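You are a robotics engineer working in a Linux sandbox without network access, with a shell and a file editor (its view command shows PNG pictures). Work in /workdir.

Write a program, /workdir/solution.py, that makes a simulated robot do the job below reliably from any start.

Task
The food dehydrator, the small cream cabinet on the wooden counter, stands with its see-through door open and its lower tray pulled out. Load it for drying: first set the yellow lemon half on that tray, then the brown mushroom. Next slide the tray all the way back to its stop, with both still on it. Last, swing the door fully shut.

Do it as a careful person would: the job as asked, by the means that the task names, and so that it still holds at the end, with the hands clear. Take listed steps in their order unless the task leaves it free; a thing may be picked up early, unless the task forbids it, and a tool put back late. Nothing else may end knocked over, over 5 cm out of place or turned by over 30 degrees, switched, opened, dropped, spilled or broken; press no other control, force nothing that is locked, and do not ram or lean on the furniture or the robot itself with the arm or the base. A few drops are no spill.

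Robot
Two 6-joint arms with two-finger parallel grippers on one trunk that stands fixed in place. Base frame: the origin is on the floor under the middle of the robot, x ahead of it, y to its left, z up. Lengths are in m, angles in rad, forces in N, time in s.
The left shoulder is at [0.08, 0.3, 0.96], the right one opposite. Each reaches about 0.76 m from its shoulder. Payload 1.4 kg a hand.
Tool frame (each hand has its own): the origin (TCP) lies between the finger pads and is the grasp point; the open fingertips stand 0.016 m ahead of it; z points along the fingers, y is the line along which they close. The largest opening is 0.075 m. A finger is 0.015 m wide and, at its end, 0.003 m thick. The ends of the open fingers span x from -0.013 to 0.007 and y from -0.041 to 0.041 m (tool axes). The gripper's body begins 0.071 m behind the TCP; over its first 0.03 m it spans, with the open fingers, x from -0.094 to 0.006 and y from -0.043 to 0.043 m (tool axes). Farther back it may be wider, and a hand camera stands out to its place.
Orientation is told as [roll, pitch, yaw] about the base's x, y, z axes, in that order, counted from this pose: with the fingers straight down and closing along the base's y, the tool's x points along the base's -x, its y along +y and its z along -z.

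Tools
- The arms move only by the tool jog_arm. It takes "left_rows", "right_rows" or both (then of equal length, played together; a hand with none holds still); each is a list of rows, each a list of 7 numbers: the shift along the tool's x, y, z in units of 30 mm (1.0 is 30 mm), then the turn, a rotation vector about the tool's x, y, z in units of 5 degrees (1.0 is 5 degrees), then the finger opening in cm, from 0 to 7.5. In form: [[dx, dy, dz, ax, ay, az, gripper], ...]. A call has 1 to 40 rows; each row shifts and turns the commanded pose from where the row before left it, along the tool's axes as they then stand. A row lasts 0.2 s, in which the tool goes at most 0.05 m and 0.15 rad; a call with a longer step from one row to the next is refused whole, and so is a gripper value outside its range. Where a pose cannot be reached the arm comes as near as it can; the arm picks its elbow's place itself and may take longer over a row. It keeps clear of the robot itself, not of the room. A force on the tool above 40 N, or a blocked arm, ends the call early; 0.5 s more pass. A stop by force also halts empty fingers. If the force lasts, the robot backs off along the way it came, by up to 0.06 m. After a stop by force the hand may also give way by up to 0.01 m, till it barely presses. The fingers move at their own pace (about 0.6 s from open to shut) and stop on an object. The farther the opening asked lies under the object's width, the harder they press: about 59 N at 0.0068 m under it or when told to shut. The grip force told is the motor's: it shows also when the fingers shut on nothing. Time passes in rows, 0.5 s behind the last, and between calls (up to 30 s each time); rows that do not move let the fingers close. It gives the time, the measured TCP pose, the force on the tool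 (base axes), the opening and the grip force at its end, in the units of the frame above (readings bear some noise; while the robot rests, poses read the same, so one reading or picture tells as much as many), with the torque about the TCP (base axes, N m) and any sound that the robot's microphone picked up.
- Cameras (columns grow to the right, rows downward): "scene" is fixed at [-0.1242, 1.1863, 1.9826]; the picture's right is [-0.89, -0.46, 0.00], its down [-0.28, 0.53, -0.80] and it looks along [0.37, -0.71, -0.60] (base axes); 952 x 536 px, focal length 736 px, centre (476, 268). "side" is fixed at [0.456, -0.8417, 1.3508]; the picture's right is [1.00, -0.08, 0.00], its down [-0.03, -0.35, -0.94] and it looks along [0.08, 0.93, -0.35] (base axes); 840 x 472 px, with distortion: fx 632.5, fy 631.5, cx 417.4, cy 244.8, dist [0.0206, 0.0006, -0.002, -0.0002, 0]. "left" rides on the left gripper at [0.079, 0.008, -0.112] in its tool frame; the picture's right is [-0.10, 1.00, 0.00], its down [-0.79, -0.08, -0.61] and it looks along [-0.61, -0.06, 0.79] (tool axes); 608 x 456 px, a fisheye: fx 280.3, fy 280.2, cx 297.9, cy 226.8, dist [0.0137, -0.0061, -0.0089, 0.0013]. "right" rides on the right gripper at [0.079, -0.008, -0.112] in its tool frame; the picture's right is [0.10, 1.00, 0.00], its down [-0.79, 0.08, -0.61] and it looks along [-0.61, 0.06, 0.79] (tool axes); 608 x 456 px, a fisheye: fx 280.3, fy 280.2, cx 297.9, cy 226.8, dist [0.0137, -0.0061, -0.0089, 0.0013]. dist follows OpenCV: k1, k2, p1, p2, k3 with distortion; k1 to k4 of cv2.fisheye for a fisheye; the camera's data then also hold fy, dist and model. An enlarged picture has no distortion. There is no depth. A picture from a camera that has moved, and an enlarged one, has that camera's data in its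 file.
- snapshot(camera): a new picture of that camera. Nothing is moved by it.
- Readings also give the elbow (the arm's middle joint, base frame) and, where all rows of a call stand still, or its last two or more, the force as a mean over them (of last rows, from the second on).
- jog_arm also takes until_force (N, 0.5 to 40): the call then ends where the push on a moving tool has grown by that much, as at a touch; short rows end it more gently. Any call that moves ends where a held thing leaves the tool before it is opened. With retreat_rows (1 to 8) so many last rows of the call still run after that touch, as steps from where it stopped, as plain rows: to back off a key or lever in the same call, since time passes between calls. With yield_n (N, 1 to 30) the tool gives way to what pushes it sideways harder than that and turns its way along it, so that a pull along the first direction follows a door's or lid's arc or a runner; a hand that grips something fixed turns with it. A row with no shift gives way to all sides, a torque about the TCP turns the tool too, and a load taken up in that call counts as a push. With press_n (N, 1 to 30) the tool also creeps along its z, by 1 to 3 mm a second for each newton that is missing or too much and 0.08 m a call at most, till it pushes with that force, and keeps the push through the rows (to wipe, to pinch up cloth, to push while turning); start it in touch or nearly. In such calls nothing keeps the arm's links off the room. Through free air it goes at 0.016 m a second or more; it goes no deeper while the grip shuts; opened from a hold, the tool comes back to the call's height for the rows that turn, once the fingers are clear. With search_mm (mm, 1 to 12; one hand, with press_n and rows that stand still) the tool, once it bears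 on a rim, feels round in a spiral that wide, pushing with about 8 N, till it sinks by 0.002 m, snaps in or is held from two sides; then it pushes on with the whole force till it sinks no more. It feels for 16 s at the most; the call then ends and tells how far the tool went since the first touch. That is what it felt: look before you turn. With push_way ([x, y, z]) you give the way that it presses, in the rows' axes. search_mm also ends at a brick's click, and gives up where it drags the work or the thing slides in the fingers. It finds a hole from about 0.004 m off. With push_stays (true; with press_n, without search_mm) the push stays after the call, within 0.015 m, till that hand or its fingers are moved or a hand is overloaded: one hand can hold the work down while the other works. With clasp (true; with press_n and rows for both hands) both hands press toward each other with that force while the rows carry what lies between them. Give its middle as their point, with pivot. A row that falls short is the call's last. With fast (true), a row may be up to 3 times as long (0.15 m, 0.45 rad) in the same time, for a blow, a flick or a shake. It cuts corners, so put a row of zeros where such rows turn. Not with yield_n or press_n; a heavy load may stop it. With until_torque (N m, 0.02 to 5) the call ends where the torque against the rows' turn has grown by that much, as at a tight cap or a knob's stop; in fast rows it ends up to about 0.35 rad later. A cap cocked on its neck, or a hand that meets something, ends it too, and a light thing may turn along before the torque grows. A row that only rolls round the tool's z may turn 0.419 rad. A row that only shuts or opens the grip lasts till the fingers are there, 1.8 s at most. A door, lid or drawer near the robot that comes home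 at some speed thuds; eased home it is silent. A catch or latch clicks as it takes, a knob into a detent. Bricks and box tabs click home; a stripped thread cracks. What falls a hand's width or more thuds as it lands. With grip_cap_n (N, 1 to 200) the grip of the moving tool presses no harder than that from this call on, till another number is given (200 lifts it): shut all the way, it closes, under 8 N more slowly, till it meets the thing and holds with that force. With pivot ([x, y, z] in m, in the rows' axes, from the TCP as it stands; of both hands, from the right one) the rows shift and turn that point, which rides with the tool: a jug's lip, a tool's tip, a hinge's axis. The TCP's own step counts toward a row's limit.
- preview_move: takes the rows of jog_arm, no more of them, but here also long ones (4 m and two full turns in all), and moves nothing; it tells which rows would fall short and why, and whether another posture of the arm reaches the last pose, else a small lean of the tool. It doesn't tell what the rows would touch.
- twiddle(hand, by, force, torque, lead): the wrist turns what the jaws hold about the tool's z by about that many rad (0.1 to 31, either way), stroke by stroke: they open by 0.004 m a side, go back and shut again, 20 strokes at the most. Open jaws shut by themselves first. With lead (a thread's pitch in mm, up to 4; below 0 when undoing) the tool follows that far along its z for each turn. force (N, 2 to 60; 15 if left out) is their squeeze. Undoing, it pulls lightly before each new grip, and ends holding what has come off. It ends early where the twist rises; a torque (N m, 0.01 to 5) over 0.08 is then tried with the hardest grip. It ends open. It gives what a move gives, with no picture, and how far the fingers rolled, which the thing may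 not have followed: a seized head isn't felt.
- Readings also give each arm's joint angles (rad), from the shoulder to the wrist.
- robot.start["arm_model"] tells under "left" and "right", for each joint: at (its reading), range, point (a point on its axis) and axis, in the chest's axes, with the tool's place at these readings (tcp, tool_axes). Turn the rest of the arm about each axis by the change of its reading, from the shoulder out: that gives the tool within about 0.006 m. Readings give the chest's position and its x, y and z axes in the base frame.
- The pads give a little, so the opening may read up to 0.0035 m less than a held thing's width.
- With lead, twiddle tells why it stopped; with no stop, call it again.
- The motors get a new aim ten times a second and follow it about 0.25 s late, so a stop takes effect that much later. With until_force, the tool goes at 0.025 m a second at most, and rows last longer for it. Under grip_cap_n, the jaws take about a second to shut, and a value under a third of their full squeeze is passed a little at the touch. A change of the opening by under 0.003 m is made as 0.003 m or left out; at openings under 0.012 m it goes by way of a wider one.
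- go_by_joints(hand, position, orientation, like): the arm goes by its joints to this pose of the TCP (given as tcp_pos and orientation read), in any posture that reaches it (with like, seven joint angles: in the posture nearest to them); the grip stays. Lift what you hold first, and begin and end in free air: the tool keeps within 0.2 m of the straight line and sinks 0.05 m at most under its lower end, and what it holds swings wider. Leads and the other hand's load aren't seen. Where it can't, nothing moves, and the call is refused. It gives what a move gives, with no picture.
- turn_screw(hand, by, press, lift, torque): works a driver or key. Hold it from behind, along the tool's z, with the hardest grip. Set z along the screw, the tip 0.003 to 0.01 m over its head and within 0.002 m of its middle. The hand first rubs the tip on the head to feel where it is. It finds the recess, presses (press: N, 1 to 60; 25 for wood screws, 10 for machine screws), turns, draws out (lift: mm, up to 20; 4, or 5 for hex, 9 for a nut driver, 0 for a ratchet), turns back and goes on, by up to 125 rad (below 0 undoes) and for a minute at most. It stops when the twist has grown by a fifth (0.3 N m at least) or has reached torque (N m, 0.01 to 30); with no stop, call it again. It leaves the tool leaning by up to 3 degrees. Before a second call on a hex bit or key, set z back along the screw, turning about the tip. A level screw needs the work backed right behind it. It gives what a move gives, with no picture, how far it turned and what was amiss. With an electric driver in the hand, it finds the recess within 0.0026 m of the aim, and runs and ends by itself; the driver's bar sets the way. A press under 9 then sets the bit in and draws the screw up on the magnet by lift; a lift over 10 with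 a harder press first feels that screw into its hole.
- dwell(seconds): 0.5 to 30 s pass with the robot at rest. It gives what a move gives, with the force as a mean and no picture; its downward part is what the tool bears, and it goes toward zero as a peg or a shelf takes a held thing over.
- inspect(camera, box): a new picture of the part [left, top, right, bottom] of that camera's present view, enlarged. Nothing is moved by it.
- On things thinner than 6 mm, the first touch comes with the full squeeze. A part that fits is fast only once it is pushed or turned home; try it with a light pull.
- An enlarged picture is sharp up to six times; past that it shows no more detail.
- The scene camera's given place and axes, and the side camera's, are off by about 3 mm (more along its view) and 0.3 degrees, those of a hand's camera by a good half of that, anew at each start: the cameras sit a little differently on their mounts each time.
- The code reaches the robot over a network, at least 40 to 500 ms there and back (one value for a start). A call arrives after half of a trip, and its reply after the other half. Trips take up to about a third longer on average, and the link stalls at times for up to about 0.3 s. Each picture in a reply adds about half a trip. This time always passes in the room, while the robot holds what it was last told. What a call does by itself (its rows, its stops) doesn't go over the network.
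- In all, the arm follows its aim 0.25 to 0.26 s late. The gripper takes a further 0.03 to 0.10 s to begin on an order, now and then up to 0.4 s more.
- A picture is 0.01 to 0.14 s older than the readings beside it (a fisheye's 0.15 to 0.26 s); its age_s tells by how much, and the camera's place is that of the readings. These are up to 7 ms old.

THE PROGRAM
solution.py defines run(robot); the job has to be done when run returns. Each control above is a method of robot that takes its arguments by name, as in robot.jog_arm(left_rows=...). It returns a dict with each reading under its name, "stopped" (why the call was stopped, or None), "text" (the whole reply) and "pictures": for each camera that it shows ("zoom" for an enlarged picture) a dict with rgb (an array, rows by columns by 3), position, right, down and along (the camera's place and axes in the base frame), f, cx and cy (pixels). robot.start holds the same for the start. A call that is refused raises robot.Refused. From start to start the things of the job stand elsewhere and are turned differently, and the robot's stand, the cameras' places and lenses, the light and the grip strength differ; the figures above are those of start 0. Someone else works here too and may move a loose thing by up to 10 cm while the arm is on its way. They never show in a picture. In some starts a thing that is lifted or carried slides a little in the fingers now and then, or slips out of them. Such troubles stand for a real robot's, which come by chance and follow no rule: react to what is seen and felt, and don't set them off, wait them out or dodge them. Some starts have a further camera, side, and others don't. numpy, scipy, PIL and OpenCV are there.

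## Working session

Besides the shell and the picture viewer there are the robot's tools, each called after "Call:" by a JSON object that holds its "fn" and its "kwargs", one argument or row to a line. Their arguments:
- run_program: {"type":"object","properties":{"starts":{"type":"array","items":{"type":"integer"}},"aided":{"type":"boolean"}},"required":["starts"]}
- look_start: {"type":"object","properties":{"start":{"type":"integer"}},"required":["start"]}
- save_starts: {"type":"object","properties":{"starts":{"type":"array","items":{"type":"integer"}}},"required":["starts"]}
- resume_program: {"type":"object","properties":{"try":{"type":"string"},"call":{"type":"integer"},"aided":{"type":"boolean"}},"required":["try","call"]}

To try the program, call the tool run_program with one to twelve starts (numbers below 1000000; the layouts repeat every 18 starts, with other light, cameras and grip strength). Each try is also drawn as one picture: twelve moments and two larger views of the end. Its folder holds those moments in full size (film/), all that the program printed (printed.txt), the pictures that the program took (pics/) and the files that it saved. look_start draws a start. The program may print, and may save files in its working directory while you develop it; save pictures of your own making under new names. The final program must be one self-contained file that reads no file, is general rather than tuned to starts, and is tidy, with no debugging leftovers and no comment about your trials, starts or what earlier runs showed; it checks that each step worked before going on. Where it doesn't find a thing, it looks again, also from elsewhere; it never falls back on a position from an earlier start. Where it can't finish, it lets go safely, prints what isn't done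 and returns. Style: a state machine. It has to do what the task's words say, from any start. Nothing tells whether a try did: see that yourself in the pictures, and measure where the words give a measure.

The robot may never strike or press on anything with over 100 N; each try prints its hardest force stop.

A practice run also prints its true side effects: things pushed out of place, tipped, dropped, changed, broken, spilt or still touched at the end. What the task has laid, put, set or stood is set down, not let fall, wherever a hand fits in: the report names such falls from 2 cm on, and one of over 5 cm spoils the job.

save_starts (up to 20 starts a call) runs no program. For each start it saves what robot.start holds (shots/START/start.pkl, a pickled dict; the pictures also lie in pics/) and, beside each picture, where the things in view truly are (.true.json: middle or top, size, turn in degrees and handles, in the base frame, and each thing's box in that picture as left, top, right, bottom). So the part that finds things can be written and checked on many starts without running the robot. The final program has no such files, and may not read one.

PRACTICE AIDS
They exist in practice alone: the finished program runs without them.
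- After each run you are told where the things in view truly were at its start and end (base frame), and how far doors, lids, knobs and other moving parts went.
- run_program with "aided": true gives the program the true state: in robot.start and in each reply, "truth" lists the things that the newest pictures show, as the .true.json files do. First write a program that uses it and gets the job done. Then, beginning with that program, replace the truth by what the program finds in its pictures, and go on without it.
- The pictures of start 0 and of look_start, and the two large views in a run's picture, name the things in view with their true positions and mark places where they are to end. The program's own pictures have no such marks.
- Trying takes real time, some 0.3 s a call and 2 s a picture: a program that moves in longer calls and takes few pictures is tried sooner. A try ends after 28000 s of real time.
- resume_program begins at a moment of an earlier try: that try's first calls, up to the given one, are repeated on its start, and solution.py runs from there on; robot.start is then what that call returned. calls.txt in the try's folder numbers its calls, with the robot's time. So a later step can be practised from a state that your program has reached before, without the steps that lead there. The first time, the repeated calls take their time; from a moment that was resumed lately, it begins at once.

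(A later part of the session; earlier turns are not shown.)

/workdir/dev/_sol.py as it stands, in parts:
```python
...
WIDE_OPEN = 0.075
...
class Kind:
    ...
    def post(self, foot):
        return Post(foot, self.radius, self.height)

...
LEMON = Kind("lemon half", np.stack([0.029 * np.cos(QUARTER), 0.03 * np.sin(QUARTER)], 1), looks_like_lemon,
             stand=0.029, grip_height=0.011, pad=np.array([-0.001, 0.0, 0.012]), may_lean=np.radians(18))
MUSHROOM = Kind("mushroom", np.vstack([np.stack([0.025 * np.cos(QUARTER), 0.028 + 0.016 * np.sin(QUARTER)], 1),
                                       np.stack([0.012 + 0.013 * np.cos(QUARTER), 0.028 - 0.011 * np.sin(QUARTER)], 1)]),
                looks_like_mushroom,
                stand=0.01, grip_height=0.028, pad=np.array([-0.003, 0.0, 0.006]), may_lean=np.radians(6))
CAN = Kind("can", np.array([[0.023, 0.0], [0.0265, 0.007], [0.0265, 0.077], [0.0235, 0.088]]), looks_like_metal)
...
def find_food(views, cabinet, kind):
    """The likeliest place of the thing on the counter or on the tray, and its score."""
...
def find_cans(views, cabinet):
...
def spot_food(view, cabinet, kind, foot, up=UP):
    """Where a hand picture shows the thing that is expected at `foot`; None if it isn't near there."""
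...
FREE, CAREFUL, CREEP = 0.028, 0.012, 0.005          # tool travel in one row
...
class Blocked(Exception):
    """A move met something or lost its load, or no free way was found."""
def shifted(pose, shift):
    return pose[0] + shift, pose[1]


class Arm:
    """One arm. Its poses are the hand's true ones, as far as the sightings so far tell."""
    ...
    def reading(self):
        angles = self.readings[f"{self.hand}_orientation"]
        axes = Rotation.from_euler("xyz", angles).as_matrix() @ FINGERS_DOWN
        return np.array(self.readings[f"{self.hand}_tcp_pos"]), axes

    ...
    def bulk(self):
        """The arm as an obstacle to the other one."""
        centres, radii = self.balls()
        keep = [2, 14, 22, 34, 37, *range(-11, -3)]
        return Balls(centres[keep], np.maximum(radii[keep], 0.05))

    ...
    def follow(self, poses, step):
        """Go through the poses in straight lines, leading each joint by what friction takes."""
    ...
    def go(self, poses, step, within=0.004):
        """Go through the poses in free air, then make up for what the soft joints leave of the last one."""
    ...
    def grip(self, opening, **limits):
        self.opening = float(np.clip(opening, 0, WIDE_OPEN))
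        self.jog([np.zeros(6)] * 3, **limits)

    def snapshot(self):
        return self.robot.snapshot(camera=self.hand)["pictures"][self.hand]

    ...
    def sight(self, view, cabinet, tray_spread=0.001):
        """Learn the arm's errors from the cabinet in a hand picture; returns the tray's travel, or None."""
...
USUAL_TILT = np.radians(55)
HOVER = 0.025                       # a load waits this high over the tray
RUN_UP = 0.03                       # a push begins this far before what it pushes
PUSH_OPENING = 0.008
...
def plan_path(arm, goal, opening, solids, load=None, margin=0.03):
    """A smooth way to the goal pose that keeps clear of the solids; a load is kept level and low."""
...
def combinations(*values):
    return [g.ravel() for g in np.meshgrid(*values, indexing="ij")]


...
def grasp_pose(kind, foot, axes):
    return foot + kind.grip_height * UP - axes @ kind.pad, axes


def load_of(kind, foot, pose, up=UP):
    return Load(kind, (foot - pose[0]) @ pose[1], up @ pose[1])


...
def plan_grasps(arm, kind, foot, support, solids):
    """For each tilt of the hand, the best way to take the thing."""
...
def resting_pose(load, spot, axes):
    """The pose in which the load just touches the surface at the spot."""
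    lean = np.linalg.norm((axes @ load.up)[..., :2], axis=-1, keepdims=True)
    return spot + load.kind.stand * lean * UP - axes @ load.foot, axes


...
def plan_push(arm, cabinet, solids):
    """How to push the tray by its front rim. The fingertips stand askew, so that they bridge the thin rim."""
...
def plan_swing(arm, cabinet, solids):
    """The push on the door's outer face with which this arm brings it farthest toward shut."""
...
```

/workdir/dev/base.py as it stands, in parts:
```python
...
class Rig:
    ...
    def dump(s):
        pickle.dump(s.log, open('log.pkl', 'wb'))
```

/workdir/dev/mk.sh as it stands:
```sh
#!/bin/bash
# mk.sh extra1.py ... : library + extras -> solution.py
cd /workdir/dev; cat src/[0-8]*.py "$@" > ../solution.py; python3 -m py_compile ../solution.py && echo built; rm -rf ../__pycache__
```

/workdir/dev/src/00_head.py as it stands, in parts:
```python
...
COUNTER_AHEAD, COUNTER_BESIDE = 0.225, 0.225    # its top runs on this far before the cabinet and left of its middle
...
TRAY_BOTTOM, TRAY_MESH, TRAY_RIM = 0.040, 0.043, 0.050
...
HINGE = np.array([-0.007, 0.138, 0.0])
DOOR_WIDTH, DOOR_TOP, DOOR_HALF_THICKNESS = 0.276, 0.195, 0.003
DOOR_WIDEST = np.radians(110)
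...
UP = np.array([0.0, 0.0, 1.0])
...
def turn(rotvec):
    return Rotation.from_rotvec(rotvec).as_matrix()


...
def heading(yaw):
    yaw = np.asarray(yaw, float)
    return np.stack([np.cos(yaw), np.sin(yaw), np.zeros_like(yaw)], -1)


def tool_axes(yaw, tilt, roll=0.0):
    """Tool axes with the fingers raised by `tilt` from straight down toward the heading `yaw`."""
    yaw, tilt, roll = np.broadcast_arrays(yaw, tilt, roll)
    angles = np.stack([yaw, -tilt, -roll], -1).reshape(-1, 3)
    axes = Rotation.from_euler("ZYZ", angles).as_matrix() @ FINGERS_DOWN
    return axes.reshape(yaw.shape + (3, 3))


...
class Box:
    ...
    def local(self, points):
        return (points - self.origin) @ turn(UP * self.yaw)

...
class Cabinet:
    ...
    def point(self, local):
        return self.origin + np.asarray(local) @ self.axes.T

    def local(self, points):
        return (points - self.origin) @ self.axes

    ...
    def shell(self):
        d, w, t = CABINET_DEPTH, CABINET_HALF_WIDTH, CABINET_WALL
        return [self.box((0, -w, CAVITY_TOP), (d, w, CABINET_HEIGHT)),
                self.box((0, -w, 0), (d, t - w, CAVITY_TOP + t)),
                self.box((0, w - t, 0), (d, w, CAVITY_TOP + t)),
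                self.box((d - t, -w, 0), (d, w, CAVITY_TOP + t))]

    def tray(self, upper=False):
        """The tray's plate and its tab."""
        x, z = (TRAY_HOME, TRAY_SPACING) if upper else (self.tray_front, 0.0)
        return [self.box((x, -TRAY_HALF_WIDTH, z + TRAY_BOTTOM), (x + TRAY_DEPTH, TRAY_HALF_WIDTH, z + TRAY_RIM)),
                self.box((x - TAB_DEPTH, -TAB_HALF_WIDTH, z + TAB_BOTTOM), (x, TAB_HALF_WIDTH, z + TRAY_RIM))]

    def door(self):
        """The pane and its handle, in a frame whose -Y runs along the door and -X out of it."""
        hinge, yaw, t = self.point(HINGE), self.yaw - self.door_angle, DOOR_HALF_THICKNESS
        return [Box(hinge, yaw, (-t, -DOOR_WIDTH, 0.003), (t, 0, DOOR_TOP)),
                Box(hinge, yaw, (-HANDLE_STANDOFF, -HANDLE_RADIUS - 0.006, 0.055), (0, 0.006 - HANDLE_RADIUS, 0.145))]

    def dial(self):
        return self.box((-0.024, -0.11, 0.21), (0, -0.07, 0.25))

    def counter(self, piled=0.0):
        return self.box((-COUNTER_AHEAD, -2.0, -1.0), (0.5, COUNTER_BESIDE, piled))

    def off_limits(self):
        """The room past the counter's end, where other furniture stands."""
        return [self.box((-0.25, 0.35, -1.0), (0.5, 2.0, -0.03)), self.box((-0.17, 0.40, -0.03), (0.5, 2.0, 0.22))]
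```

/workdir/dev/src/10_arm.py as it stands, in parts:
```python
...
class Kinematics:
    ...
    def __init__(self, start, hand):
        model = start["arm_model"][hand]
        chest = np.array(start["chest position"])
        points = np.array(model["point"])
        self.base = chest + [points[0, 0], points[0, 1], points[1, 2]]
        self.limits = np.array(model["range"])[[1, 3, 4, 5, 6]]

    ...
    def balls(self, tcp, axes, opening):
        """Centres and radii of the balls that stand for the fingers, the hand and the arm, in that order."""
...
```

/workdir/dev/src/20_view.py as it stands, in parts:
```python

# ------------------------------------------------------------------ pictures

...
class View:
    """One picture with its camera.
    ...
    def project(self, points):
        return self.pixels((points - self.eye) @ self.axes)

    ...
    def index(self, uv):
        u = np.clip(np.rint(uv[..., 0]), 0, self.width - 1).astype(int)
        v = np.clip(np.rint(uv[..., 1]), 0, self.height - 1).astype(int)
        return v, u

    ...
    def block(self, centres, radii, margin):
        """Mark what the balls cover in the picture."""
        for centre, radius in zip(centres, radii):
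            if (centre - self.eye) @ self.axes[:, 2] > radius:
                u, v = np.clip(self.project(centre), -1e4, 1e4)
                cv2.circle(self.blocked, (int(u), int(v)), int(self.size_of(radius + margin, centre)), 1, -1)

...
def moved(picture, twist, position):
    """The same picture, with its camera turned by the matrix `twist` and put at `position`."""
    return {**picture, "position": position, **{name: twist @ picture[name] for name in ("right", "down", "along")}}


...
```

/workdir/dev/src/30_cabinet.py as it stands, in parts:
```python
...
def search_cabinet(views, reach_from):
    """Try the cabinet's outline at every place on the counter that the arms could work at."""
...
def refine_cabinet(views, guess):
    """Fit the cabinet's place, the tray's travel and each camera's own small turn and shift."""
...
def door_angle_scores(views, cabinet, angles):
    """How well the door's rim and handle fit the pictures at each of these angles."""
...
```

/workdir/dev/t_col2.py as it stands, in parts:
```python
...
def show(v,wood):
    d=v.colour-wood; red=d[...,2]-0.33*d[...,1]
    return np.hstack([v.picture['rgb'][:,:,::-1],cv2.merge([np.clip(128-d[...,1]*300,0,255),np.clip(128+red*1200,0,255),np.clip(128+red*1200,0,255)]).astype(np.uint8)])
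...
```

```bash
cd /workdir/dev && cat > src/80_job.py <<'E'


# ------------------------------------------------------------------ the job

FOOD = (LEMON, MUSHROOM)            # in the order in which they go on the tray
LOOKOUTS = [((-0.30, -0.26, 0.17), 10, 42), ((-0.30, -0.16, 0.15), 5, 44), ((-0.30, -0.40, 0.17), 15, 40)]
GRIP_FORCE = 5.0
MOST_VISITS = 14


class Job:
    """The state machine. Each state is a method that returns the next state, or None at the end."""

    def __init__(self, robot):
        self.robot = robot
        readings = dict(robot.start)
        self.arms = self.left, self.right = [Arm(robot, hand, readings) for hand in ("left", "right")]
        self.cameras = {}           # fixed cameras: name -> (whole view, its small turn and shift)
        self.cabinet = None
        self.cans = None
        self.feet = {}              # where each food was last seen
        self.lookout = 0
        self.kind = self.grasp = self.load = self.placing = None
        self.tray_in = self.door_shut = False

    def run(self):
        state, visits = self.locate, Counter()
        while state:
            visits[state] += 1
            if visits[state] > MOST_VISITS:
                state = self.give_up
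            try:
                state = state()
            except Blocked as trouble:
                print(trouble)
                state = self.recover

    # ---- looking and moving

    def fixed_view(self, picture):
        view = View(picture)
        for arm in self.arms:
            view.block(*arm.balls(), 0.012)
        return view

    def close_ups(self, low, high):
        """Enlarged pictures of a box in the cabinet's frame, from the fixed cameras that see it."""
        corners = self.cabinet.point(np.stack(combinations(*zip(low, high)), 1))
        views = []
        for name, (whole, error) in self.cameras.items():
            uv = np.clip(whole.project(corners), 0, [whole.width, whole.height])
            if np.ptp(uv, axis=0).min() > 40:
                box = [int(edge) for edge in (*uv.min(0), *uv.max(0))]
                picture = self.robot.inspect(camera=name, box=box)["pictures"]["zoom"]
                views.append(self.fixed_view(moved(picture, turn(error[:3]), picture["position"] + error[3:])))
        return views

    def look(self, arm, tray_spread=0.001):
        """Take a hand picture and sight the cabinet in it; returns the view and whether that worked."""
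        picture = arm.snapshot()
        view = arm.view(picture)
        if arm is self.right and self.load:
            tcp, axes = arm.pose()
            view.block([tcp + axes @ (self.load.foot + self.load.kind.middle * self.load.up)], [self.load.kind.radius], 0)
        tray_out = arm.sight(view, self.cabinet, tray_spread)
        if tray_out is not None and tray_spread > 0.001:
            self.cabinet = replace(self.cabinet, tray_out=tray_out)
        return arm.view(picture), tray_out is not None

    def solids(self, arm, without=()):
        """All that the arm has to keep clear of, but for the counter, the lower tray and the door."""
        cabinet = self.cabinet
        fixed = cabinet.shell() + cabinet.tray(upper=True) + [cabinet.dial()] + cabinet.off_limits()
        cans = [cabinet.counter(piled=CAN.height)] if self.cans is None else self.cans
        food = [kind.post(foot) for kind, foot in self.feet.items() if kind not in without]
        return fixed + cans + food + [other.bulk() for other in self.arms if other is not arm]

    def move(self, arm, goal, within=0.004):
        load = self.load if arm is self.right else None
        solids = self.solids(arm) + [self.cabinet.counter()] + self.cabinet.tray() + self.cabinet.door()
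        arm.go(plan_path(arm, goal, arm.opening, solids, load), CAREFUL if load else FREE, within)

    def withdraw(self, arm):
        """Bring the hand to where it is out of the way and has a view of the cabinet."""
        spot, yaw, tilt = LOOKOUTS[self.lookout % len(LOOKOUTS)]
        if arm is self.left:
            spot, yaw, tilt = (-0.34, 0.22, 0.17), -20, 45
        self.move(arm, (self.cabinet.point(spot), tool_axes(self.cabinet.yaw + np.radians(yaw), np.radians(tilt))), 0.02)

    def press_home(self, arm, pose, inward):
        """Push on in short steps from the pose until the hand gets no farther; returns how far it got."""
        reached = []
        for depth in np.arange(0, 0.03, 0.003):
            arm.follow([shifted(pose, depth * inward)], CREEP)
            reached.append((arm.pose()[0] - pose[0]) @ inward)
            if -arm.force @ inward > 30 or (len(reached) > 3 and reached[-1] - reached[-3] < 0.0015):
                break
        return reached[-1]

    def on_tray(self, kind):
        return kind in self.feet and self.cabinet.local(self.feet[kind])[2] > TRAY_MESH / 2

    def holds(self):
        return abs(self.right.width - self.kind.width + 0.004) < 0.012

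    # ---- states

    def locate(self):
        """Find the cabinet and its open door with the fixed cameras."""
        pictures = {name: picture for name, picture in self.robot.start["pictures"].items() if name in ("scene", "side")}
        views = [self.fixed_view(picture) for picture in pictures.values()]
        cabinet, errors, share = refine_cabinet(views, search_cabinet(views, self.robot.start["chest position"]))
        if share < 0.55:
            return self.give_up
        self.cabinet, self.cameras = cabinet, dict(zip(pictures, zip(views, errors)))
        angles = DOOR_WIDEST - np.radians(np.arange(40))
        scores = door_angle_scores(self.close_ups((-0.3, 0.0, 0.0), (0.0, 0.27, DOOR_TOP)), cabinet, angles)
        self.cabinet = replace(cabinet, door_angle=angles[np.argmax(scores + 0.15 * angles)])
        return self.survey

    def survey(self):
        """Look over the counter and the tray, and choose the next step by what is seen."""
        self.withdraw(self.right)
        view, sighted = self.look(self.right, tray_spread=0.006)
        if not sighted:
            self.lookout += 1
            return self.survey
        views = [view] + self.close_ups((-COUNTER_AHEAD, -0.62, 0.0), (0.05, 0.13, 0.05))
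        self.cans = find_cans(views, self.cabinet)
        found = {kind: find_food(views, self.cabinet, kind) for kind in FOOD}
        self.feet = {kind: foot for kind, (foot, score) in found.items() if score > 0.4}
        self.kind = next((kind for kind in FOOD if not self.on_tray(kind)), None)
        if self.kind is None:
            return self.push_tray
        if self.kind not in self.feet:
            self.lookout += 1
            return self.survey
        return self.approach

    def plan_placing(self, load):
        solids = self.solids(self.right, without=[load.kind]) + [self.cabinet.counter()] + self.cabinet.door()
        waiting = [kind for kind in FOOD if kind is not load.kind and not self.on_tray(kind)]
        return plan_placing(self.right, load, self.cabinet, solids, *waiting)

    def approach(self):
        """Choose a grasp that also allows setting the food down, and bring the open hand before it."""
        arm, kind, cabinet = self.right, self.kind, self.cabinet
        solids = self.solids(arm, without=[kind]) + cabinet.tray() + cabinet.door()
        grasps = plan_grasps(arm, kind, self.feet[kind], cabinet.counter(), solids)
        grasps = sorted(grasps, key=lambda grasp: 0.004 * abs(grasp.load.level_tilt - USUAL_TILT) - grasp.merit)[:5]
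        self.grasp = max(grasps, key=lambda grasp: min(grasp.merit, self.plan_placing(grasp.load).merit) + grasp.merit)
        if self.grasp.merit < -0.004:
            self.lookout += 1
            raise Blocked(f"no way to take the {kind.name}")
        arm.grip(WIDE_OPEN if self.grasp.merit > 0.012 else kind.release)
        self.move(arm, shifted(grasp_pose(kind, self.feet[kind], self.grasp.axes), self.grasp.approach))
        return self.take

    def take(self):
        """Aim with the hand's camera, close in on the food and grip it lightly."""
        arm, kind, grasp = self.right, self.kind, self.grasp
        view, _ = self.look(arm)
        foot = spot_food(view, self.cabinet, kind, self.feet[kind])
        if foot is None:
            return self.survey
        pose = grasp_pose(kind, foot, grasp.axes)
        arm.go([shifted(pose, grasp.approach), shifted(pose, 0.35 * grasp.approach)], CAREFUL, 0.002)
        for _ in range(3):
            arm.follow([pose], CREEP)
            foot = spot_food(arm.view(arm.snapshot()), self.cabinet, kind, foot)
            if foot is None:
                break
            pose = grasp_pose(kind, foot, grasp.axes)
            if np.linalg.norm(pose[0] - arm.pose()[0]) < 0.004:
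                break
            arm.aim = arm.reading()
        if foot is not None:
            self.feet[kind] = foot
            self.load = load_of(kind, foot, arm.pose())
            arm.grip(0.0, grip_cap_n=GRIP_FORCE)
            if self.holds():
                del self.feet[kind]
                arm.follow([shifted(pose, 0.008 * UP), shifted(pose, 0.6 * grasp.approach + 0.008 * UP)], CREEP)
                return self.carry
            self.load = None
            arm.grip(kind.release)
        arm.follow([shifted(pose, grasp.approach)], CAREFUL)
        return self.survey

    def check_load(self, view):
        """See where the food sits in the fingers; returns whether it was seen there."""
        tcp, axes = self.right.pose()
        up = axes @ self.load.up
        foot = spot_food(view, self.cabinet, self.kind, tcp + axes @ self.load.foot, up)
        if foot is not None:
            self.load = load_of(self.kind, foot, (tcp, axes), up)
        return foot is not None

    def carry(self):
        """Bring the food, low over the counter, to just above a free spot on the tray."""
        arm = self.right
        if not self.holds():
            return self.recover
        self.check_load(arm.view(arm.snapshot()))
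        self.placing = self.plan_placing(self.load)
        self.move(arm, shifted(resting_pose(self.load, self.placing.spot, self.placing.axes), HOVER * UP))
        return self.set_down

    def set_down(self):
        """Lower the food until it rests on the tray, let go and lift the hand off."""
        arm, kind, (spot, axes, _) = self.right, self.kind, self.placing
        view, _ = self.look(arm)
        if not self.holds():
            return self.recover
        self.check_load(view)
        pose = resting_pose(self.load, spot, axes)
        arm.go([shifted(pose, 0.012 * UP)], CREEP, 0.002)
        arm.follow([shifted(pose, -0.002 * UP)], CREEP)
        for depth in (0.005, 0.008):
            if arm.pose()[0][2] > pose[0][2] + 0.002:
                arm.follow([shifted(pose, -depth * UP)], CREEP)
        tcp, axes = arm.pose()
        self.feet[kind], self.load = tcp + axes @ self.load.foot, None
        arm.grip(kind.release)
        arm.follow([shifted(pose, HOVER * UP)], CREEP)
        return self.survey

    def push_tray(self):
        """Push the tray by its front rim to its stop."""
        arm, cabinet = self.right, self.cabinet
        inward = cabinet.axes[:, 0]
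        push = plan_push(arm, cabinet, self.solids(arm, without=FOOD) + [cabinet.counter()] + cabinet.door())
        arm.grip(PUSH_OPENING)
        self.move(arm, shifted(push.home, -(cabinet.tray_out + RUN_UP) * inward))
        self.look(arm, tray_spread=0.003)
        travel = self.cabinet.tray_out
        arm.go([shifted(push.home, -(travel + 0.015) * inward)], CREEP, 0.002)
        arm.follow([shifted(push.home, -0.008 * inward)], 0.008)
        self.press_home(arm, shifted(push.home, -0.005 * inward), inward)
        self.cabinet = replace(self.cabinet, tray_out=max((push.home[0] - arm.pose()[0]) @ inward, 0.0))
        arm.go([shifted(push.home, -(self.cabinet.tray_out + 0.06) * inward)], CAREFUL, 0.01)
        view, sighted = self.look(arm, tray_spread=0.005)
        self.feet = {kind: foot + (travel - self.cabinet.tray_out) * inward for kind, foot in self.feet.items()}
        seen = [spot_food(view, self.cabinet, kind, self.feet[kind]) is not None for kind in FOOD]
        if not sighted or self.cabinet.tray_out > 0.003:
            return self.push_tray
        self.tray_in = True
        self.withdraw(arm)
        return self.swing_door

    def swing_door(self):
        """Push the door toward shut with the arm that gets it farthest."""
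        cabinet = self.cabinet
        swing = max((plan_swing(arm, cabinet, self.solids(arm) + [cabinet.counter()]) for arm in self.arms),
                    key=lambda plan: plan.merit)
        arm, inward = swing.arm, heading(cabinet.yaw - swing.end_angle)
        if len(swing.poses) < 2:
            raise Blocked("no way to push the door")
        arm.grip(0.0, grip_cap_n=15)
        self.move(arm, swing.poses[0], 0.01)
        self.look(arm)
        if swing.end_angle > 0:
            arm.follow(swing.poses, CAREFUL)
        else:
            arm.follow(swing.poses[:-1], CAREFUL)
            self.press_home(arm, shifted(swing.poses[-1], -0.006 * inward), inward)
        arm.follow([shifted(swing.poses[-1], -0.04 * inward)], CAREFUL)
        self.cabinet = replace(self.cabinet, door_angle=swing.end_angle)
        self.withdraw(arm)
        return self.check_door

    def check_door(self):
        views = [self.look(arm)[0] for arm in self.arms] + self.close_ups((-0.2, -0.15, 0.0), (0.0, 0.15, DOOR_TOP))
        angles = np.radians(np.arange(0, 110, 0.5))
        scores = door_angle_scores(views, self.cabinet, angles)
        self.cabinet = replace(self.cabinet, door_angle=angles[np.argmax(scores)])
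        self.door_shut = self.cabinet.door_angle < np.radians(1.2)
        return None if self.door_shut else self.swing_door

    def recover(self):
        """After a stop or a slip, go on from what is left."""
        if self.load and self.holds():
            return self.carry
        if self.load:
            self.load = None
            self.right.grip(self.kind.release)
        return self.check_door if self.tray_in else self.survey

    def give_up(self):
        print("Not done.")
        return None


def run(robot):
    Job(robot).run()
E
cat > x_dev.py <<'E'


# ---- dev harness
import pickle, time as _time, traceback
_LOG=[]; _OUT=open('dev.txt','w'); _TRUTH={}; _RD={}
def _say(*a): print(*a,file=_OUT,flush=True)
np.set_printoptions(precision=1,suppress=True,linewidth=220)
def _pack(r):
    r=dict(r)
    if r.get('pictures'): r['pictures']={k:{**p,'rgb':cv2.imencode('.png',p['rgb'])[1]} for k,p in r['pictures'].items()}
    return r
class _Rec:
    def __init__(s,r):
        s.r=r; s.start=r.start; s.Refused=r.Refused; _LOG.append(('start',{},_pack(r.start))); s.note(r.start)
    def note(s,r):
        for t in r.get('truth') or []: _TRUTH[t['name']]=t
        _RD.update(r)
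    def __getattr__(s,n):
        def f(**k):
            r=getattr(s.r,n)(**k); _LOG.append((n,k,_pack(r))); s.note(r)
            if n=='jog_arm':
                odd={a:b for a,b in r.items() if not any(w in a for w in('tcp_pos','orientation','wrist_','grip','joint','elbow','chest','time','text','pictures','truth','mean force')) and b}
                if odd: _say('    !',len(_LOG)-1,odd)
            return r
        return f
def _mm(p): return (np.asarray(p)*1000).round(1)
def _wrap(owner,name,show):
    f=owner[name] if isinstance(owner,dict) else getattr(owner,name)
    def g(*a,**k):
        r=f(*a,**k); _say('   ',name,f'#{len(_LOG)-1}',show(r,*a,**k)); return r
    if isinstance(owner,dict): owner[name]=g
    else: setattr(owner,name,g)
def _tr(kind,cab):
    t=_TRUTH.get(kind.name); h=_TRUTH.get('dehydrator door')
    if not t or not h: return ''
    return f"true {_mm(np.array(t['centre'])-[0,0,kind.height/2]-(np.array(h['pivot'])-HINGE))} tilt {t.get('tilt')}"
def _ang(R): return np.degrees([np.arctan2(R[1,2],R[0,2]),np.arccos(-R[2,2])]).round(1)
_J=[None]
def _loc(p): return _mm(_J[0].cabinet.local(p))
G=globals()
_wrap(G,'find_food',lambda r,v,c,k,*a:f'{k.name} {_mm(c.local(r[0]))} score {r[1]:.2f} {r[2:]} {_tr(k,c)}')
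_wrap(G,'spot_food',lambda r,v,c,k,f,*a:f'{k.name} {None if r is None else (_mm(c.local(r)),_mm(r-f))} {_tr(k,c)}')
_wrap(G,'find_cans',lambda r,v,c,*a:[_mm(c.local(p.foot))[:2].tolist() for p in r])
_wrap(G,'sight_cabinet',lambda r,v,tcp,c,e,*a:f'share {r[2]:.2f} shift {_mm((e@r[0][:-1])[3:])} turn {np.degrees((e@r[0][:-1])[:3])} tray {1000*(c.tray_out+r[0][-1]):.1f} true {_TRUTH.get("lower dehydrator tray",{}).get("now")}')
_wrap(G,'door_angle_scores',lambda r,v,c,a:f'{np.degrees(a[r.argmax()]):.1f} {r.max():.2f} true {_TRUTH.get("dehydrator door",{}).get("now")}')
_wrap(Arm,'follow',lambda r,a,P,st,*x,**k:f'{a.hand[0]} at {_loc(a.pose()[0])} {_ang(a.pose()[1])} miss {_mm(a.pose()[0]-P[-1][0])} F {a.force} w {a.width*1000:.1f}')
_wrap(Arm,'grip',lambda r,a,o,**k:f'{a.hand[0]} {o} w {a.width*1000:.1f} f {a.readings[a.hand+"_gripper_force"]}')
def run(robot):
    rec=_Rec(robot); job=Job(rec); _J[0]=job
    import inspect as _i
    src=[n for n in vars(Job) if callable(getattr(Job,n))]
    for n in src[src.index('locate'):]:
        if len(_i.signature(getattr(Job,n)).parameters)>1: continue
        def mk(n,f):
            def g():
                _say(n,f't={_RD.get("time")}', *([f'grasp {_ang(job.grasp.axes)} app {_mm(job.grasp.approach)} merit {job.grasp.merit*1000:.0f}'] if n=='take' else []),*([f'spot {_loc(job.placing.spot)} {_ang(job.placing.axes)} merit {job.placing.merit*1000:.0f} foot {_mm(job.load.foot)}'] if n=='set_down' else []))
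                try: return f()
                except Blocked as e: _say('   BLOCKED',e); raise
            return g
        setattr(job,n,mk(n,getattr(job,n)))
    try: job.run()
    except Exception: _say(traceback.format_exc()); raise
    finally:
        _say('end',_RD.get('time'))
        if not getattr(robot,'replay',False): pickle.dump(_LOG,open('log.pkl','wb'))
E
./mk.sh x_dev.py
```

```text
built
```

Call:
{"fn": "run_program", "kwargs": {
  "starts": [12],
  "aided": true
}}

```text
start 12: the program ran to its end; ended at 263 s after 136 calls; force stops 0; side effects: none; picture: runs/006_start12/film.png
truly, at the start (base frame, m): lemon half middle [0.553, -0.293, 0.915], turned -136.0 degrees; lower dehydrator tray mesh top [0.69, 0.03, 0.943], turned -90.0 degrees; mushroom middle [0.683, -0.318, 0.922], turned 95.0 degrees; lower dehydrator tray middle [0.687, 0.03, 0.943], slid to 0.16 (shut 0.0, open 0.17); dehydrator door middle [0.576, 0.211, 1.0], turned to 108.0 degrees (shut 0.0, open 110.0); tumble dryer start button middle [0.501, 0.415, 0.76], slid to -0.0 (shut 0.0, open 0.002); empty ginger ale can middle [0.6, -0.49, 0.944], turned -90.0 degrees; tumble dryer power button middle [0.501, 0.52, 0.76], slid to -0.0 (shut 0.0, open 0.002); empty lemonade can middle [0.61, -0.575, 0.944], turned -90.0 degrees; tumble dryer program dial middle [0.493, 0.675, 0.776], turned to 0.0 degrees (shut 0.0, open 315.0)
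truly, at the end (base frame, m): lemon half middle [0.814, 0.038, 0.959], turned -107.0 degrees; mushroom middle [0.785, -0.044, 0.966], turned 134.0 degrees; lower dehydrator tray middle [0.847, 0.03, 0.943], slid to 0.0 (shut 0.0, open 0.17); dehydrator door middle [0.715, 0.025, 1.0], turned to 0.0 degrees (shut 0.0, open 110.0); dehydrator dial middle [0.709, -0.06, 1.13], turned to 0.0 degrees (shut 0.0, open 180.0); empty ginger ale can middle [0.6, -0.49, 0.944], turned -90.0 degrees; tumble dryer start button middle [0.501, 0.415, 0.76], slid to -0.0 (shut 0.0, open 0.002); empty lemonade can middle [0.61, -0.575, 0.944], turned -90.0 degrees; tumble dryer power button middle [0.501, 0.52, 0.76], slid to -0.0 (shut 0.0, open 0.002)
truly, parts that move: lower dehydrator tray slides from 0 (shut) to 170 (open) mm: 160 at the start, -0 to 160 on the way, 0 at the end; dehydrator door turns from 0 (shut) to 110 (open) degrees: 108 at the start, 0 to 108 on the way, 0 at the end; tumble dryer start button slides from 0 (shut) to 2 (open) mm: -0 at the start, -0 to -0 on the way, -0 at the end; tumble dryer power button slides from 0 (shut) to 2 (open) mm: -0 at the start, -0 to -0 on the way, -0 at the end; tumble dryer program dial turns from 0 (shut) to 315 (open) degrees: 0 at the start, 0 to 0 on the way, 0 at the end; dehydrator dial turns from 0 (shut) to 180 (open) degrees: 0 at the start, 0 to 0 on the way, 0 at the end; charger switch turns from -7 (shut) to 7 (open) degrees: -7 at the start, -7 to -7 on the way, -7 at the end; clothes peg jaw turns from 0 (shut) to 14 (open) degrees: -0 at the start, -0 to -0 on the way, -0 at the end
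```

```bash
cd /workdir/runs/006_start12 && cat dev.txt | cut -c1-200
```

```text
locate t=0.0
    door_angle_scores #2 107.0 0.43 true 108.0
survey t=0.0
    follow #3 r at [-299.4 -260.   167.2] [ 9.9 41.5] miss [ 0.6  0.  -2.8] F [-4.2 -0.9 -5.5] w 75.0
    sight_cabinet #4 share 0.89 shift [-2.1 -2.5  2.4] turn [ 0.1 -0.1  0.2] tray 157.4 true 0.16
    find_cans #6 [[-117.0, -522.0], [-111.0, -600.0], [-189.0, -594.0], [-69.0, -684.0]]
    find_food #6 lemon half [-165.4 -322.7    0.5] score 0.97 () true [-167. -323.    0.] tilt 0
    find_food #6 mushroom [ -35.8 -348.4   -1. ] score 0.76 () true [ -37. -348.    0.] tilt 0
approach t=9.2
    grip #7 r 0.075 w 75.0 f 0.0
    follow #8 r at [-214.6 -324.7   56.1] [ 0.7 60.2] miss [ 0.6 -1.4  0.5] F [-1.2  0.3  2.2] w 75.0
take t=23.1 grasp [ 0.7 60. ] app [-38.9  -0.5  38.9] merit 24
    sight_cabinet #9 share 0.72 shift [ 1.5  3.3 -2. ] turn [ 0.1 -0.1  0.2] tray 157.6 true 0.16
    spot_food #9 lemon half (array([-155.1, -322. ,   -1.4]), array([10.3,  0.7, -1.9])) true [-167. -323.    0.] tilt 0
    follow #10 r at [-181.3 -321.    28.7] [ 1.  59.8] miss [-1.6  1.3  0.3] F [-4.3  0.1  0. ] w 75.0
    follow #11 r at [-178.9 -321.8   29. ] [ 0.7 60.1] miss [0.8 0.5 0.6] F [-3.3 -0.1  0.3] w 75.0
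    follow #12 r at [-165.6 -321.9   15.8] [ 1.  60.1] miss [0.4 0.3 1.1] F [-4.7  0.4  0.1] w 75.0
    spot_food #13 lemon half (array([-151.9, -321.6,    0.6]), array([3.2, 0.4, 2. ])) true [-167. -323.    0.] tilt 0
    grip #14 r 0.0 w 54.8 f 4.0
    follow #15 r at [-187.2 -321.7   45.6] [ 0.8 59.5] miss [-1.   0.4 -2.5] F [ 2.9 -0.8 -1.1] w 54.8
carry t=33.9
    spot_food #16 lemon half (array([-174.9, -321.3,   30.7]), array([-1.2,  0.3,  0.4])) true [-189. -325.   30.] tilt 1
    follow #17 r at [-73.9   2.   79.4] [29.4 59.4] miss [-1.8 -0.9 -3.4] F [-9.  -4.6 -2.3] w 54.8
set_down t=45.6 spot [-61.4   9.3  43. ] [29.5 60.1] merit 23 foot [ 6.6  0.3 18.2]
    sight_cabinet #18 share 0.70 shift [ 1.2 -6.8 -5. ] turn [-0.1  0.8 -0.7] tray 157.2 true 0.16
    spot_food #18 lemon half (array([-63.9,   1.8,  59.2]), array([-1.7,  0.5, -0.1])) true [-71.  -2.  61.] tilt 1
    follow #19 r at [-70.6   1.3  70. ] [29.5 59.7] miss [-0.2 -1.1  0. ] F [-1.9 -2.4  0.3] w 54.8
    follow #20 r at [-67.9   4.9  58.6] [29.5 61.1] miss [2.5 2.4 2.6] F [8.3 4.1 2. ] w 54.8
    grip #21 r 0.07200000000000001 w 71.6 f 0.1
    follow #22 r at [-67.2   4.4  88.3] [29.3 61.3] miss [3.2 2.  5.3] F [-5.  -2.3 -1.3] w 71.6
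survey t=53.9
    follow #23 r at [-300.5 -260.2  168.7] [10.5 43.7] miss [-0.5 -0.2 -1.3] F [3.3 1.5 3. ] w 71.6
    sight_cabinet #24 share 0.90 shift [0.9 1.9 4.2] turn [-0.1 -0.8  0.8] tray 158.0 true 0.16
    find_cans #26 [[-117.0, -522.0], [-99.0, -612.0], [-81.0, -672.0], [-27.0, -726.0]]
    find_food #26 lemon half [-65.3   9.2  43.4] score 1.00 () true [-66.   8.  44.] tilt 0
    find_food #26 mushroom [ -35.9 -348.5   -1.2] score 0.76 () true [ -37. -348.    0.] tilt 0
approach t=60.0
    grip #27 r 0.075 w 74.8 f 0.1
    follow #28 r at [ -83.3 -347.1   64.1] [-2.4 52. ] miss [-1.9 -0.  -2.8] F [-1.7  0.   0.3] w 74.8
take t=74.5 grasp [-1.8 52.5] app [-38.9   1.2  38.9] merit 24
    sight_cabinet #29 share 0.78 shift [-1.6  1.5  0.2] turn [0.1 0.5 0.2] tray 158.0 true 0.16
    spot_food #29 mushroom (array([ -35.9, -349.5,    0.2]), array([ 0.1, -1. ,  1.5])) true [ -37. -348.    0.] tilt 0
    follow #30 r at [ -55.  -347.8   42.5] [-1.3 52.2] miss [ 1.   1.1 -0.7] F [-6.5  0.1 -0.3] w 74.8
    follow #31 r at [ -42.5 -349.4   28.8] [-2.2 52.3] miss [-0.  -0.1 -0.7] F [-7.7 -0.7 -0.1] w 74.8
    spot_food #32 mushroom (array([ -35.8, -348.8,   -0.1]), array([ 0. ,  0.7, -0.3])) true [ -37. -348.    0.] tilt 0
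    grip #33 r 0.0 w 42.8 f 14.9
    follow #34 r at [ -65.6 -347.1   57.8] [-2.2 52.3] miss [ 0.1  0.8 -2.7] F [ 5.3 -0.5 -0.5] w 41.8
carry t=85.1
    spot_food #35 mushroom None true [ -63. -349.   25.] tilt 1
    follow #36 r at [-83.7 -70.4  95.8] [36.2 52.2] miss [ 0.  -0.3 -1.1] F [2.8 1.2 0. ] w 41.8
set_down t=95.7 spot [-79.  -65.3  43. ] [36.5 52.3] merit 21 foot [18.8  1.  22.9]
    sight_cabinet #37 share 0.72 shift [ 3.9 -1.5 -2.7] turn [-0.5 -0.4 -0.3] tray 157.6 true 0.16
    spot_food #37 mushroom (array([-61.3, -58.4,  64. ]), array([13.6,  9.1, -0.2])) true [-80. -70.  62.] tilt 1
    follow #38 r at [-97.5 -79.2  80.3] [36.5 51.8] miss [-0.3  0.1 -3.8] F [7.6 3.2 0.8] w 41.8
    follow #39 r at [-97.2 -80.   81.7] [36.6 52.2] miss [ 0.  -0.7 -2.4] F [ 6.   2.2 -0.3] w 41.8
    follow #40 r at [-98.  -78.6  86.1] [36.3 52.6] miss [-0.8  0.7  2. ] F [ 3.6  1.4 -0.6] w 41.8
    follow #41 r at [-97.4 -80.   86.9] [36.7 52.5] miss [-0.2 -0.7  2.8] F [-7.1 -1.7 -2.6] w 41.8
    follow #42 r at [-97.  -79.7  76.5] [36.5 52.6] miss [ 0.3 -0.4  6.4] F [3.1 2.  1.6] w 41.8
    follow #43 r at [-95.1 -78.7  74.8] [36.5 53.4] miss [2.1 0.6 7.7] F [6.2 2.8 2.4] w 41.8
    follow #44 r at [-93.6 -78.2  74.4] [36.4 54. ] miss [ 3.6  1.1 10.3] F [2.4 1.  1. ] w 41.8
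    grip #45 r 0.064 w 63.8 f 0.0
    follow #46 r at [-96.1 -79.5 103. ] [36.5 53.2] miss [ 1.1 -0.3  5.9] F [-6.6 -2.2 -2.6] w 63.8
survey t=109.0
    follow #47 r at [-297.8 -260.2  172. ] [10.2 43. ] miss [ 2.2 -0.2  2. ] F [3.2 0.7 1.8] w 63.8
    sight_cabinet #48 share 0.89 shift [-0.1  1.4  2.2] turn [ 0.5 -0.2  0.1] tray 157.2 true 0.16
    find_cans #50 [[-117.0, -522.0], [-111.0, -600.0], [-81.0, -672.0], [-189.0, -588.0], [-15.0, -738.0]]
    find_food #50 lemon half [-66.    8.5  43.2] score 0.90 () true [-66.   8.  44.] tilt 0
    find_food #50 mushroom [-93.2 -73.5  42. ] score 0.79 () true [-95. -74.  44.] tilt 0
push_tray t=114.5
    grip #51 r 0.008 w 7.6 f 0.0
    follow #52 r at [-186.7  -78.9   46. ] [ 0.1 69.2] miss [-2.2 -1.5 -3. ] F [-7.1 -3.6  1.1] w 7.6
    follow #53 r at [-183.5  -78.2   50.2] [-0.2 70.4] miss [ 1.  -0.8  1.2] F [-4.1 -1.9 -0.6] w 7.6
    sight_cabinet #54 share 0.66 shift [-6.5 -3.5 -2.1] turn [-0.1 -0.1 -0.1] tray 159.1 true 0.16
    follow #55 r at [-172.8  -75.3   48.7] [ 0.3 70.2] miss [-1.4  2.2 -0.4] F [-3.3 -1.7 -0.1] w 7.6
    follow #56 r at [-171.4  -78.1   47.8] [ 0.1 69.6] miss [ 0.  -0.7 -1.3] F [-2.7 -1.1 -2. ] w 7.6
    follow #57 r at [-10.4 -68.9  55.1] [ 1.6 69.6] miss [-5.   8.6  6. ] F [-13.1  -4.3   1.3] w 7.6
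    follow #58 r at [ -7.2 -68.9  55.5] [ 1.6 69.6] miss [-4.9  8.5  6.4] F [-11.3  -3.3   2. ] w 7.6
    follow #59 r at [ -4.7 -68.9  55.4] [ 1.6 69.5] miss [-5.3  8.5  6.3] F [-11.6  -3.3   0.6] w 7.6
    follow #60 r at [ -1.9 -68.8  55.5] [ 1.6 69.6] miss [-5.6  8.6  6.4] F [-11.2  -3.3  -0.5] w 7.6
    follow #61 r at [  1.  -68.7  55.3] [ 1.5 69.5] miss [-5.6  8.8  6.2] F [-16.9  -5.7   0.8] w 7.6
    follow #62 r at [  3.9 -68.7  55.7] [ 1.5 69.5] miss [-5.7  8.7  6.6] F [-12.3  -2.8   0.8] w 7.6
    ! 63 {'heard': 'thud'}
    follow #63 r at [  6.  -68.9  55.7] [ 1.5 69.1] miss [-6.7  8.5  6.6] F [-13.9  -4.    0.2] w 7.6
    follow #64 r at [  6.3 -69.   55.8] [ 1.4 68.4] miss [-9.4  8.5  6.7] F [-15.1  -4.4   2.4] w 7.6
    follow #65 r at [  6.6 -68.8  55.8] [ 1.2 67.8] miss [-12.    8.6   6.7] F [-18.7  -6.6   3.3] w 7.6
    follow #66 r at [-57.8 -76.1  48.4] [ 0.3 69.8] miss [-0.4  1.3 -0.6] F [ 6.4  3.  -0.3] w 7.6
    sight_cabinet #67 share 0.59 shift [ 1.  -1.  -0.4] turn [-0.5  0.1 -0.9] tray 6.4 true 0.0
    spot_food #67 lemon half (array([99.1,  0.3, 55. ]), array([12.4, -8.2, 11.9])) true [94.  8. 44.] tilt 0
    spot_food #67 mushroom (array([ 68.9, -77.6,  44.1]), array([ 9.4, -4.1,  2.1])) true [ 65. -74.  44.] tilt 0
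push_tray t=149.8
    grip #68 r 0.008 w 7.6 f 0.0
    follow #69 r at [-34.1 -78.   51.7] [ 0.1 70.5] miss [-0.3 -0.6  2.6] F [-6.7 -1.5 -1.3] w 7.6
    sight_cabinet #70 share 0.60 shift [0.6 1.8 0.1] turn [ 0.3 -0.1  0.6] tray 8.6 true 0.0
    follow #71 r at [-21.1 -75.5  50.4] [ 0.2 70.2] miss [-0.2  2.   1.3] F [-6.3 -3.4  0. ] w 7.6
    follow #72 r at [-21.5 -77.9  45.6] [ 0.  69.4] miss [-0.6 -0.4 -3.5] F [-4.1 -0.1  1.2] w 7.6
    follow #73 r at [-21.7 -76.5  47.7] [ 0.1 69.7] miss [-0.8  1.  -1.4] F [ 2.6  1.  -0.8] w 7.6
    follow #74 r at [ -3.4 -79.9  54.9] [-0.1 70.7] miss [ 2.  -2.4  5.9] F [-7.4 -2.8  0.2] w 7.6
    follow #75 r at [ -0. -79.  56.] [-0.2 70.9] miss [ 2.3 -1.6  7. ] F [-8.  -1.7  0.5] w 7.6
    follow #76 r at [  3.4 -79.5  56. ] [-0.2 70.9] miss [ 2.8 -2.1  6.9] F [-6.9 -2.4 -0.8] w 7.6
    follow #77 r at [  6.4 -79.4  55.5] [-0.2 70.8] miss [ 2.7 -1.9  6.4] F [-6.8 -3.1  0. ] w 7.6
    follow #78 r at [  7.1 -77.1  56. ] [ 0.4 70.4] miss [0.4 0.3 6.9] F [-11.   -3.2   0.1] w 7.6
    follow #79 r at [  7.4 -74.3  55.4] [ 1.2 69.9] miss [-2.2  3.1  6.3] F [-11.6  -5.1   0.1] w 7.6
    follow #80 r at [-54.6 -79.5  49.6] [-0.2 70.3] miss [ 2.7 -2.1  0.5] F [5.8 2.4 0.1] w 7.6
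    sight_cabinet #81 share 0.55 shift [ 1.  -2.  -0.7] turn [-0.1  0.1 -0.2] tray 6.3 true 0.0
    spot_food #81 lemon half (array([91.6,  7.8, 53.4]), array([ 2.6, -0.7, 10.3])) true [94.  8. 44.] tilt 0
    spot_food #81 mushroom (array([ 63.9, -75. ,  41.6]), array([ 2.2, -1.5, -0.4])) true [ 65. -74.  44.] tilt 0
push_tray t=168.6
    grip #82 r 0.008 w 7.6 f 0.0
    follow #83 r at [-35.5 -78.7  51.7] [ 0.3 70.3] miss [-1.9 -1.3  2.7] F [-6.  -2.5 -0.7] w 7.6
    sight_cabinet #84 share 0.69 shift [0.  1.9 0.1] turn [ 0.2 -0.3  0.5] tray 7.3 true 0.0
    follow #85 r at [-17.9 -76.9  51.4] [-0.1 70.1] miss [1.7 0.5 2.3] F [-6.  -2.5 -0.6] w 7.6
    follow #86 r at [-19.9 -76.7  46.7] [-0.  70.1] miss [-0.3  0.8 -2.3] F [ 6.2  3.5 -0.4] w 7.6
    follow #87 r at [-20.7 -77.5  44.3] [ 0.3 69.5] miss [-1.  -0.  -4.7] F [-1.9  0.  -3. ] w 7.6
    follow #88 r at [-19.2 -75.4  51.4] [ 0.2 70. ] miss [0.5 2.  2.3] F [-0.8 -1.2 -1.6] w 7.6
    follow #89 r at [ -4.1 -76.2  58.2] [ 0.1 70.9] miss [1.2 1.2 9.2] F [-11.4  -4.4   0.5] w 7.6
    follow #90 r at [ -2.1 -76.8  55.8] [-0.  70.6] miss [0.3 0.6 6.8] F [-7.3 -2.9  0.1] w 7.6
    follow #91 r at [  1.1 -77.1  56.8] [-0.  70.7] miss [0.4 0.4 7.7] F [-7.7 -3.7  0. ] w 7.6
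    follow #92 r at [  4.3 -77.2  56.2] [-0.  70.7] miss [0.6 0.2 7.1] F [-7.4 -2.  -0.3] w 7.6
    follow #93 r at [  7.4 -76.4  57.6] [-0.  70.7] miss [0.7 1.  8.5] F [-4.6 -2.   0. ] w 7.6
    follow #94 r at [  9.5 -76.6  60. ] [ 0.1 70.9] miss [-0.1  0.9 10.9] F [-7.9 -2.7  0.7] w 7.6
    follow #95 r at [ 11.4 -73.3  63.7] [ 1.  70.9] miss [-1.2  4.1 14.7] F [-15.6  -5.6  -0.8] w 7.6
    follow #96 r at [ 16.3 -73.4  63.8] [ 1.  71.3] miss [ 0.6  4.  14.8] F [-3.8 -1.1  0.3] w 7.6
    follow #97 r at [ 19.5 -73.4  62.8] [ 0.9 71.3] miss [ 0.9  4.1 13.8] F [-8.9 -3.3  0. ] w 7.6
    follow #98 r at [ 21.7 -73.5  62.5] [ 0.8 71.2] miss [ 0.   3.9 13.4] F [-8.2 -3.3  0.8] w 7.6
    follow #99 r at [ 25.7 -74.   61.7] [ 0.7 71.2] miss [ 1.   3.4 12.6] F [-8.8 -3.1  0.3] w 7.6
    follow #100 r at [-57.1 -78.2  51.8] [ 0.1 69.9] miss [ 0.3 -0.8  2.7] F [ 4.1  2.6 -0.6] w 7.6
    sight_cabinet #101 share 0.68 shift [ 1.9 -2.5 -1.1] turn [-0.  -0.1 -0.1] tray 7.0 true 0.0024
    spot_food #101 lemon half (array([101.8,   3. ,  53. ]), array([12.5, -5.5,  9.8])) true [92.  8. 44.] tilt 0
    spot_food #101 mushroom (array([ 63.9, -75.1,  41.7]), array([ 1.8, -1.6, -0.3])) true [ 63. -74.  44.] tilt 0
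push_tray t=193.5
    grip #102 r 0.008 w 7.6 f 0.1
    follow #103 r at [-33.7 -78.   52.3] [-0.1 70.5] miss [ 0.6 -0.6  3.3] F [-6.  -2.7 -0.4] w 7.6
    sight_cabinet #104 share 0.70 shift [-0.4  2.6  0.5] turn [ 0.1 -0.3  0.5] tray 7.8 true 0.0024
    follow #105 r at [-20.7 -75.8  50.9] [ 0.3 70.4] miss [-0.5  1.6  1.9] F [-6.2 -2.6  0.1] w 7.6
    follow #106 r at [-19.4 -77.9  49.2] [ 0.1 69.9] miss [ 0.8 -0.5  0.2] F [-2.9 -0.7  0.8] w 7.6
    follow #107 r at [ -6.6 -76.9  48.2] [-0.1 69.7] miss [-1.2  0.5 -0.9] F [-7.9 -3.  -1.1] w 7.6
    follow #108 r at [ -3.3 -77.1  47.7] [-0.1 69.7] miss [-1.   0.3 -1.4] F [-7.1 -3.1 -0.5] w 7.6
    follow #109 r at [  0.1 -77.1  48.3] [-0.1 69.7] miss [-0.5  0.4 -0.7] F [-7.8 -3.1 -0.5] w 7.6
    follow #110 r at [  3.3 -77.4  48.6] [-0.1 69.7] miss [-0.3 -0.  -0.5] F [-6.9 -3.3 -0.2] w 7.6
    follow #111 r at [  5.8 -76.4  50.6] [ 0.1 69.9] miss [-0.9  1.   1.5] F [-7.3 -3.3  0.9] w 7.6
    follow #112 r at [  7.4 -73.9  54.4] [ 0.7 70. ] miss [-2.2  3.6  5.3] F [-10.6  -4.2   0.7] w 7.6
    follow #113 r at [  8.2 -71.4  54.2] [ 1.3 69.3] miss [-4.5  6.   5.2] F [-11.9  -4.1   1.6] w 7.6
    follow #114 r at [ 10.2 -70.6  54.1] [ 1.2 69.1] miss [-5.4  6.8  5. ] F [-13.7  -4.5   1.8] w 7.6
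    follow #115 r at [ 10.8 -70.6  54.1] [ 1.  68.2] miss [-7.8  6.8  5.1] F [-16.   -4.4   1.8] w 7.8
    follow #116 r at [ 11.  -70.6  54.1] [ 1.  67.7] miss [-10.6   6.8   5.1] F [-17.5  -5.    3.6] w 7.8
    follow #117 r at [-57.2 -77.   42.6] [ 0.1 69.2] miss [ 0.1  0.5 -6.4] F [ 6.   2.5 -0.7] w 7.6
    sight_cabinet #118 share 0.78 shift [ 1.9 -2.2 -0.9] turn [-0.1 -0.1 -0.2] tray 0.8 true 0.0
    spot_food #118 lemon half (array([101.4,   1.6,  56.3]), array([ 5.1, -6.9, 13.2])) true [94.  8. 44.] tilt 0
    spot_food #118 mushroom (array([ 70.6, -75.1,  43. ]), array([ 1.6, -1.6,  1. ])) true [ 65. -74.  44.] tilt 0
    follow #119 r at [-302.8 -258.1  174.3] [10.1 43. ] miss [-2.8  1.9  4.3] F [ 0.4  0.4 -1.8] w 7.6
swing_door t=222.0
    grip #120 l 0.0 w 0.2 f 0.1
    follow #121 l at [-182.1  240.3  162.5] [-61.2  79.7] miss [-0.6  0.9 -2.3] F [-4.8 -2.  -0.8] w 0.2
    sight_cabinet #122 share 0.94 shift [-3.9  3.5 -1.5] turn [-0.6 -0.2 -0.5] tray 0.6 true 0.0
    follow #123 l at [-48.4 -42.  169.3] [-27.3  80.7] miss [-2.3 -0.9  4.5] F [-7.7  3.1 -1.6] w 0.2
    ! 124 {'heard': 'click'}
    follow #124 l at [-35.2 -44.1 170.5] [-27.   80.6] miss [-1.8 -1.3  5.6] F [-8.1  3.8 -1.8] w 0.2
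    follow #125 l at [-33.4 -45.1 169.3] [-26.9  80.8] miss [-3.  -2.3  4.5] F [-7.2  3.1 -3.1] w 0.2
    follow #126 l at [-30.  -45.4 169.2] [-26.9  80.8] miss [-2.5 -2.6  4.4] F [-7.2  3.5 -1.8] w 0.2
    follow #127 l at [-26.6 -45.6 169.8] [-26.8  80.8] miss [-2.1 -2.8  5. ] F [-7.6  3.6 -2.1] w 0.2
    follow #128 l at [-24.6 -45.6 169.6] [-26.8  80.5] miss [-3.2 -2.8  4.8] F [-9.5  4.5 -2.1] w 0.2
    follow #129 l at [-24.2 -45.5 169.7] [-27.   79.6] miss [-5.7 -2.7  4.8] F [-10.7   5.4  -2. ] w 0.2
    follow #130 l at [-23.8 -45.3 169.5] [-27.2  78.8] miss [-8.3 -2.5  4.6] F [-16.6   7.5  -2.5] w 0.2
    follow #131 l at [-69.3 -43.6 161.8] [-27.  80.] miss [-1.8 -0.8 -3. ] F [ 7.2 -3.1  1. ] w 0.2
    follow #132 l at [-341.1  220.4  173.6] [-20.3  45.9] miss [-1.1  0.4  3.6] F [ 0.6 -1.6  1.9] w 0.2
check_door t=260.6
    sight_cabinet #133 share 0.87 shift [-1.9  1.1 -3.9] turn [ 1.   0.5 -1.4] tray 0.8 true 0.0
    sight_cabinet #134 share 0.81 shift [-2.   0.6 -1.7] turn [0.2 0.5 0.2] tray 1.1 true 0.0
    door_angle_scores #136 0.0 0.44 true 0.0
end 260.6
```

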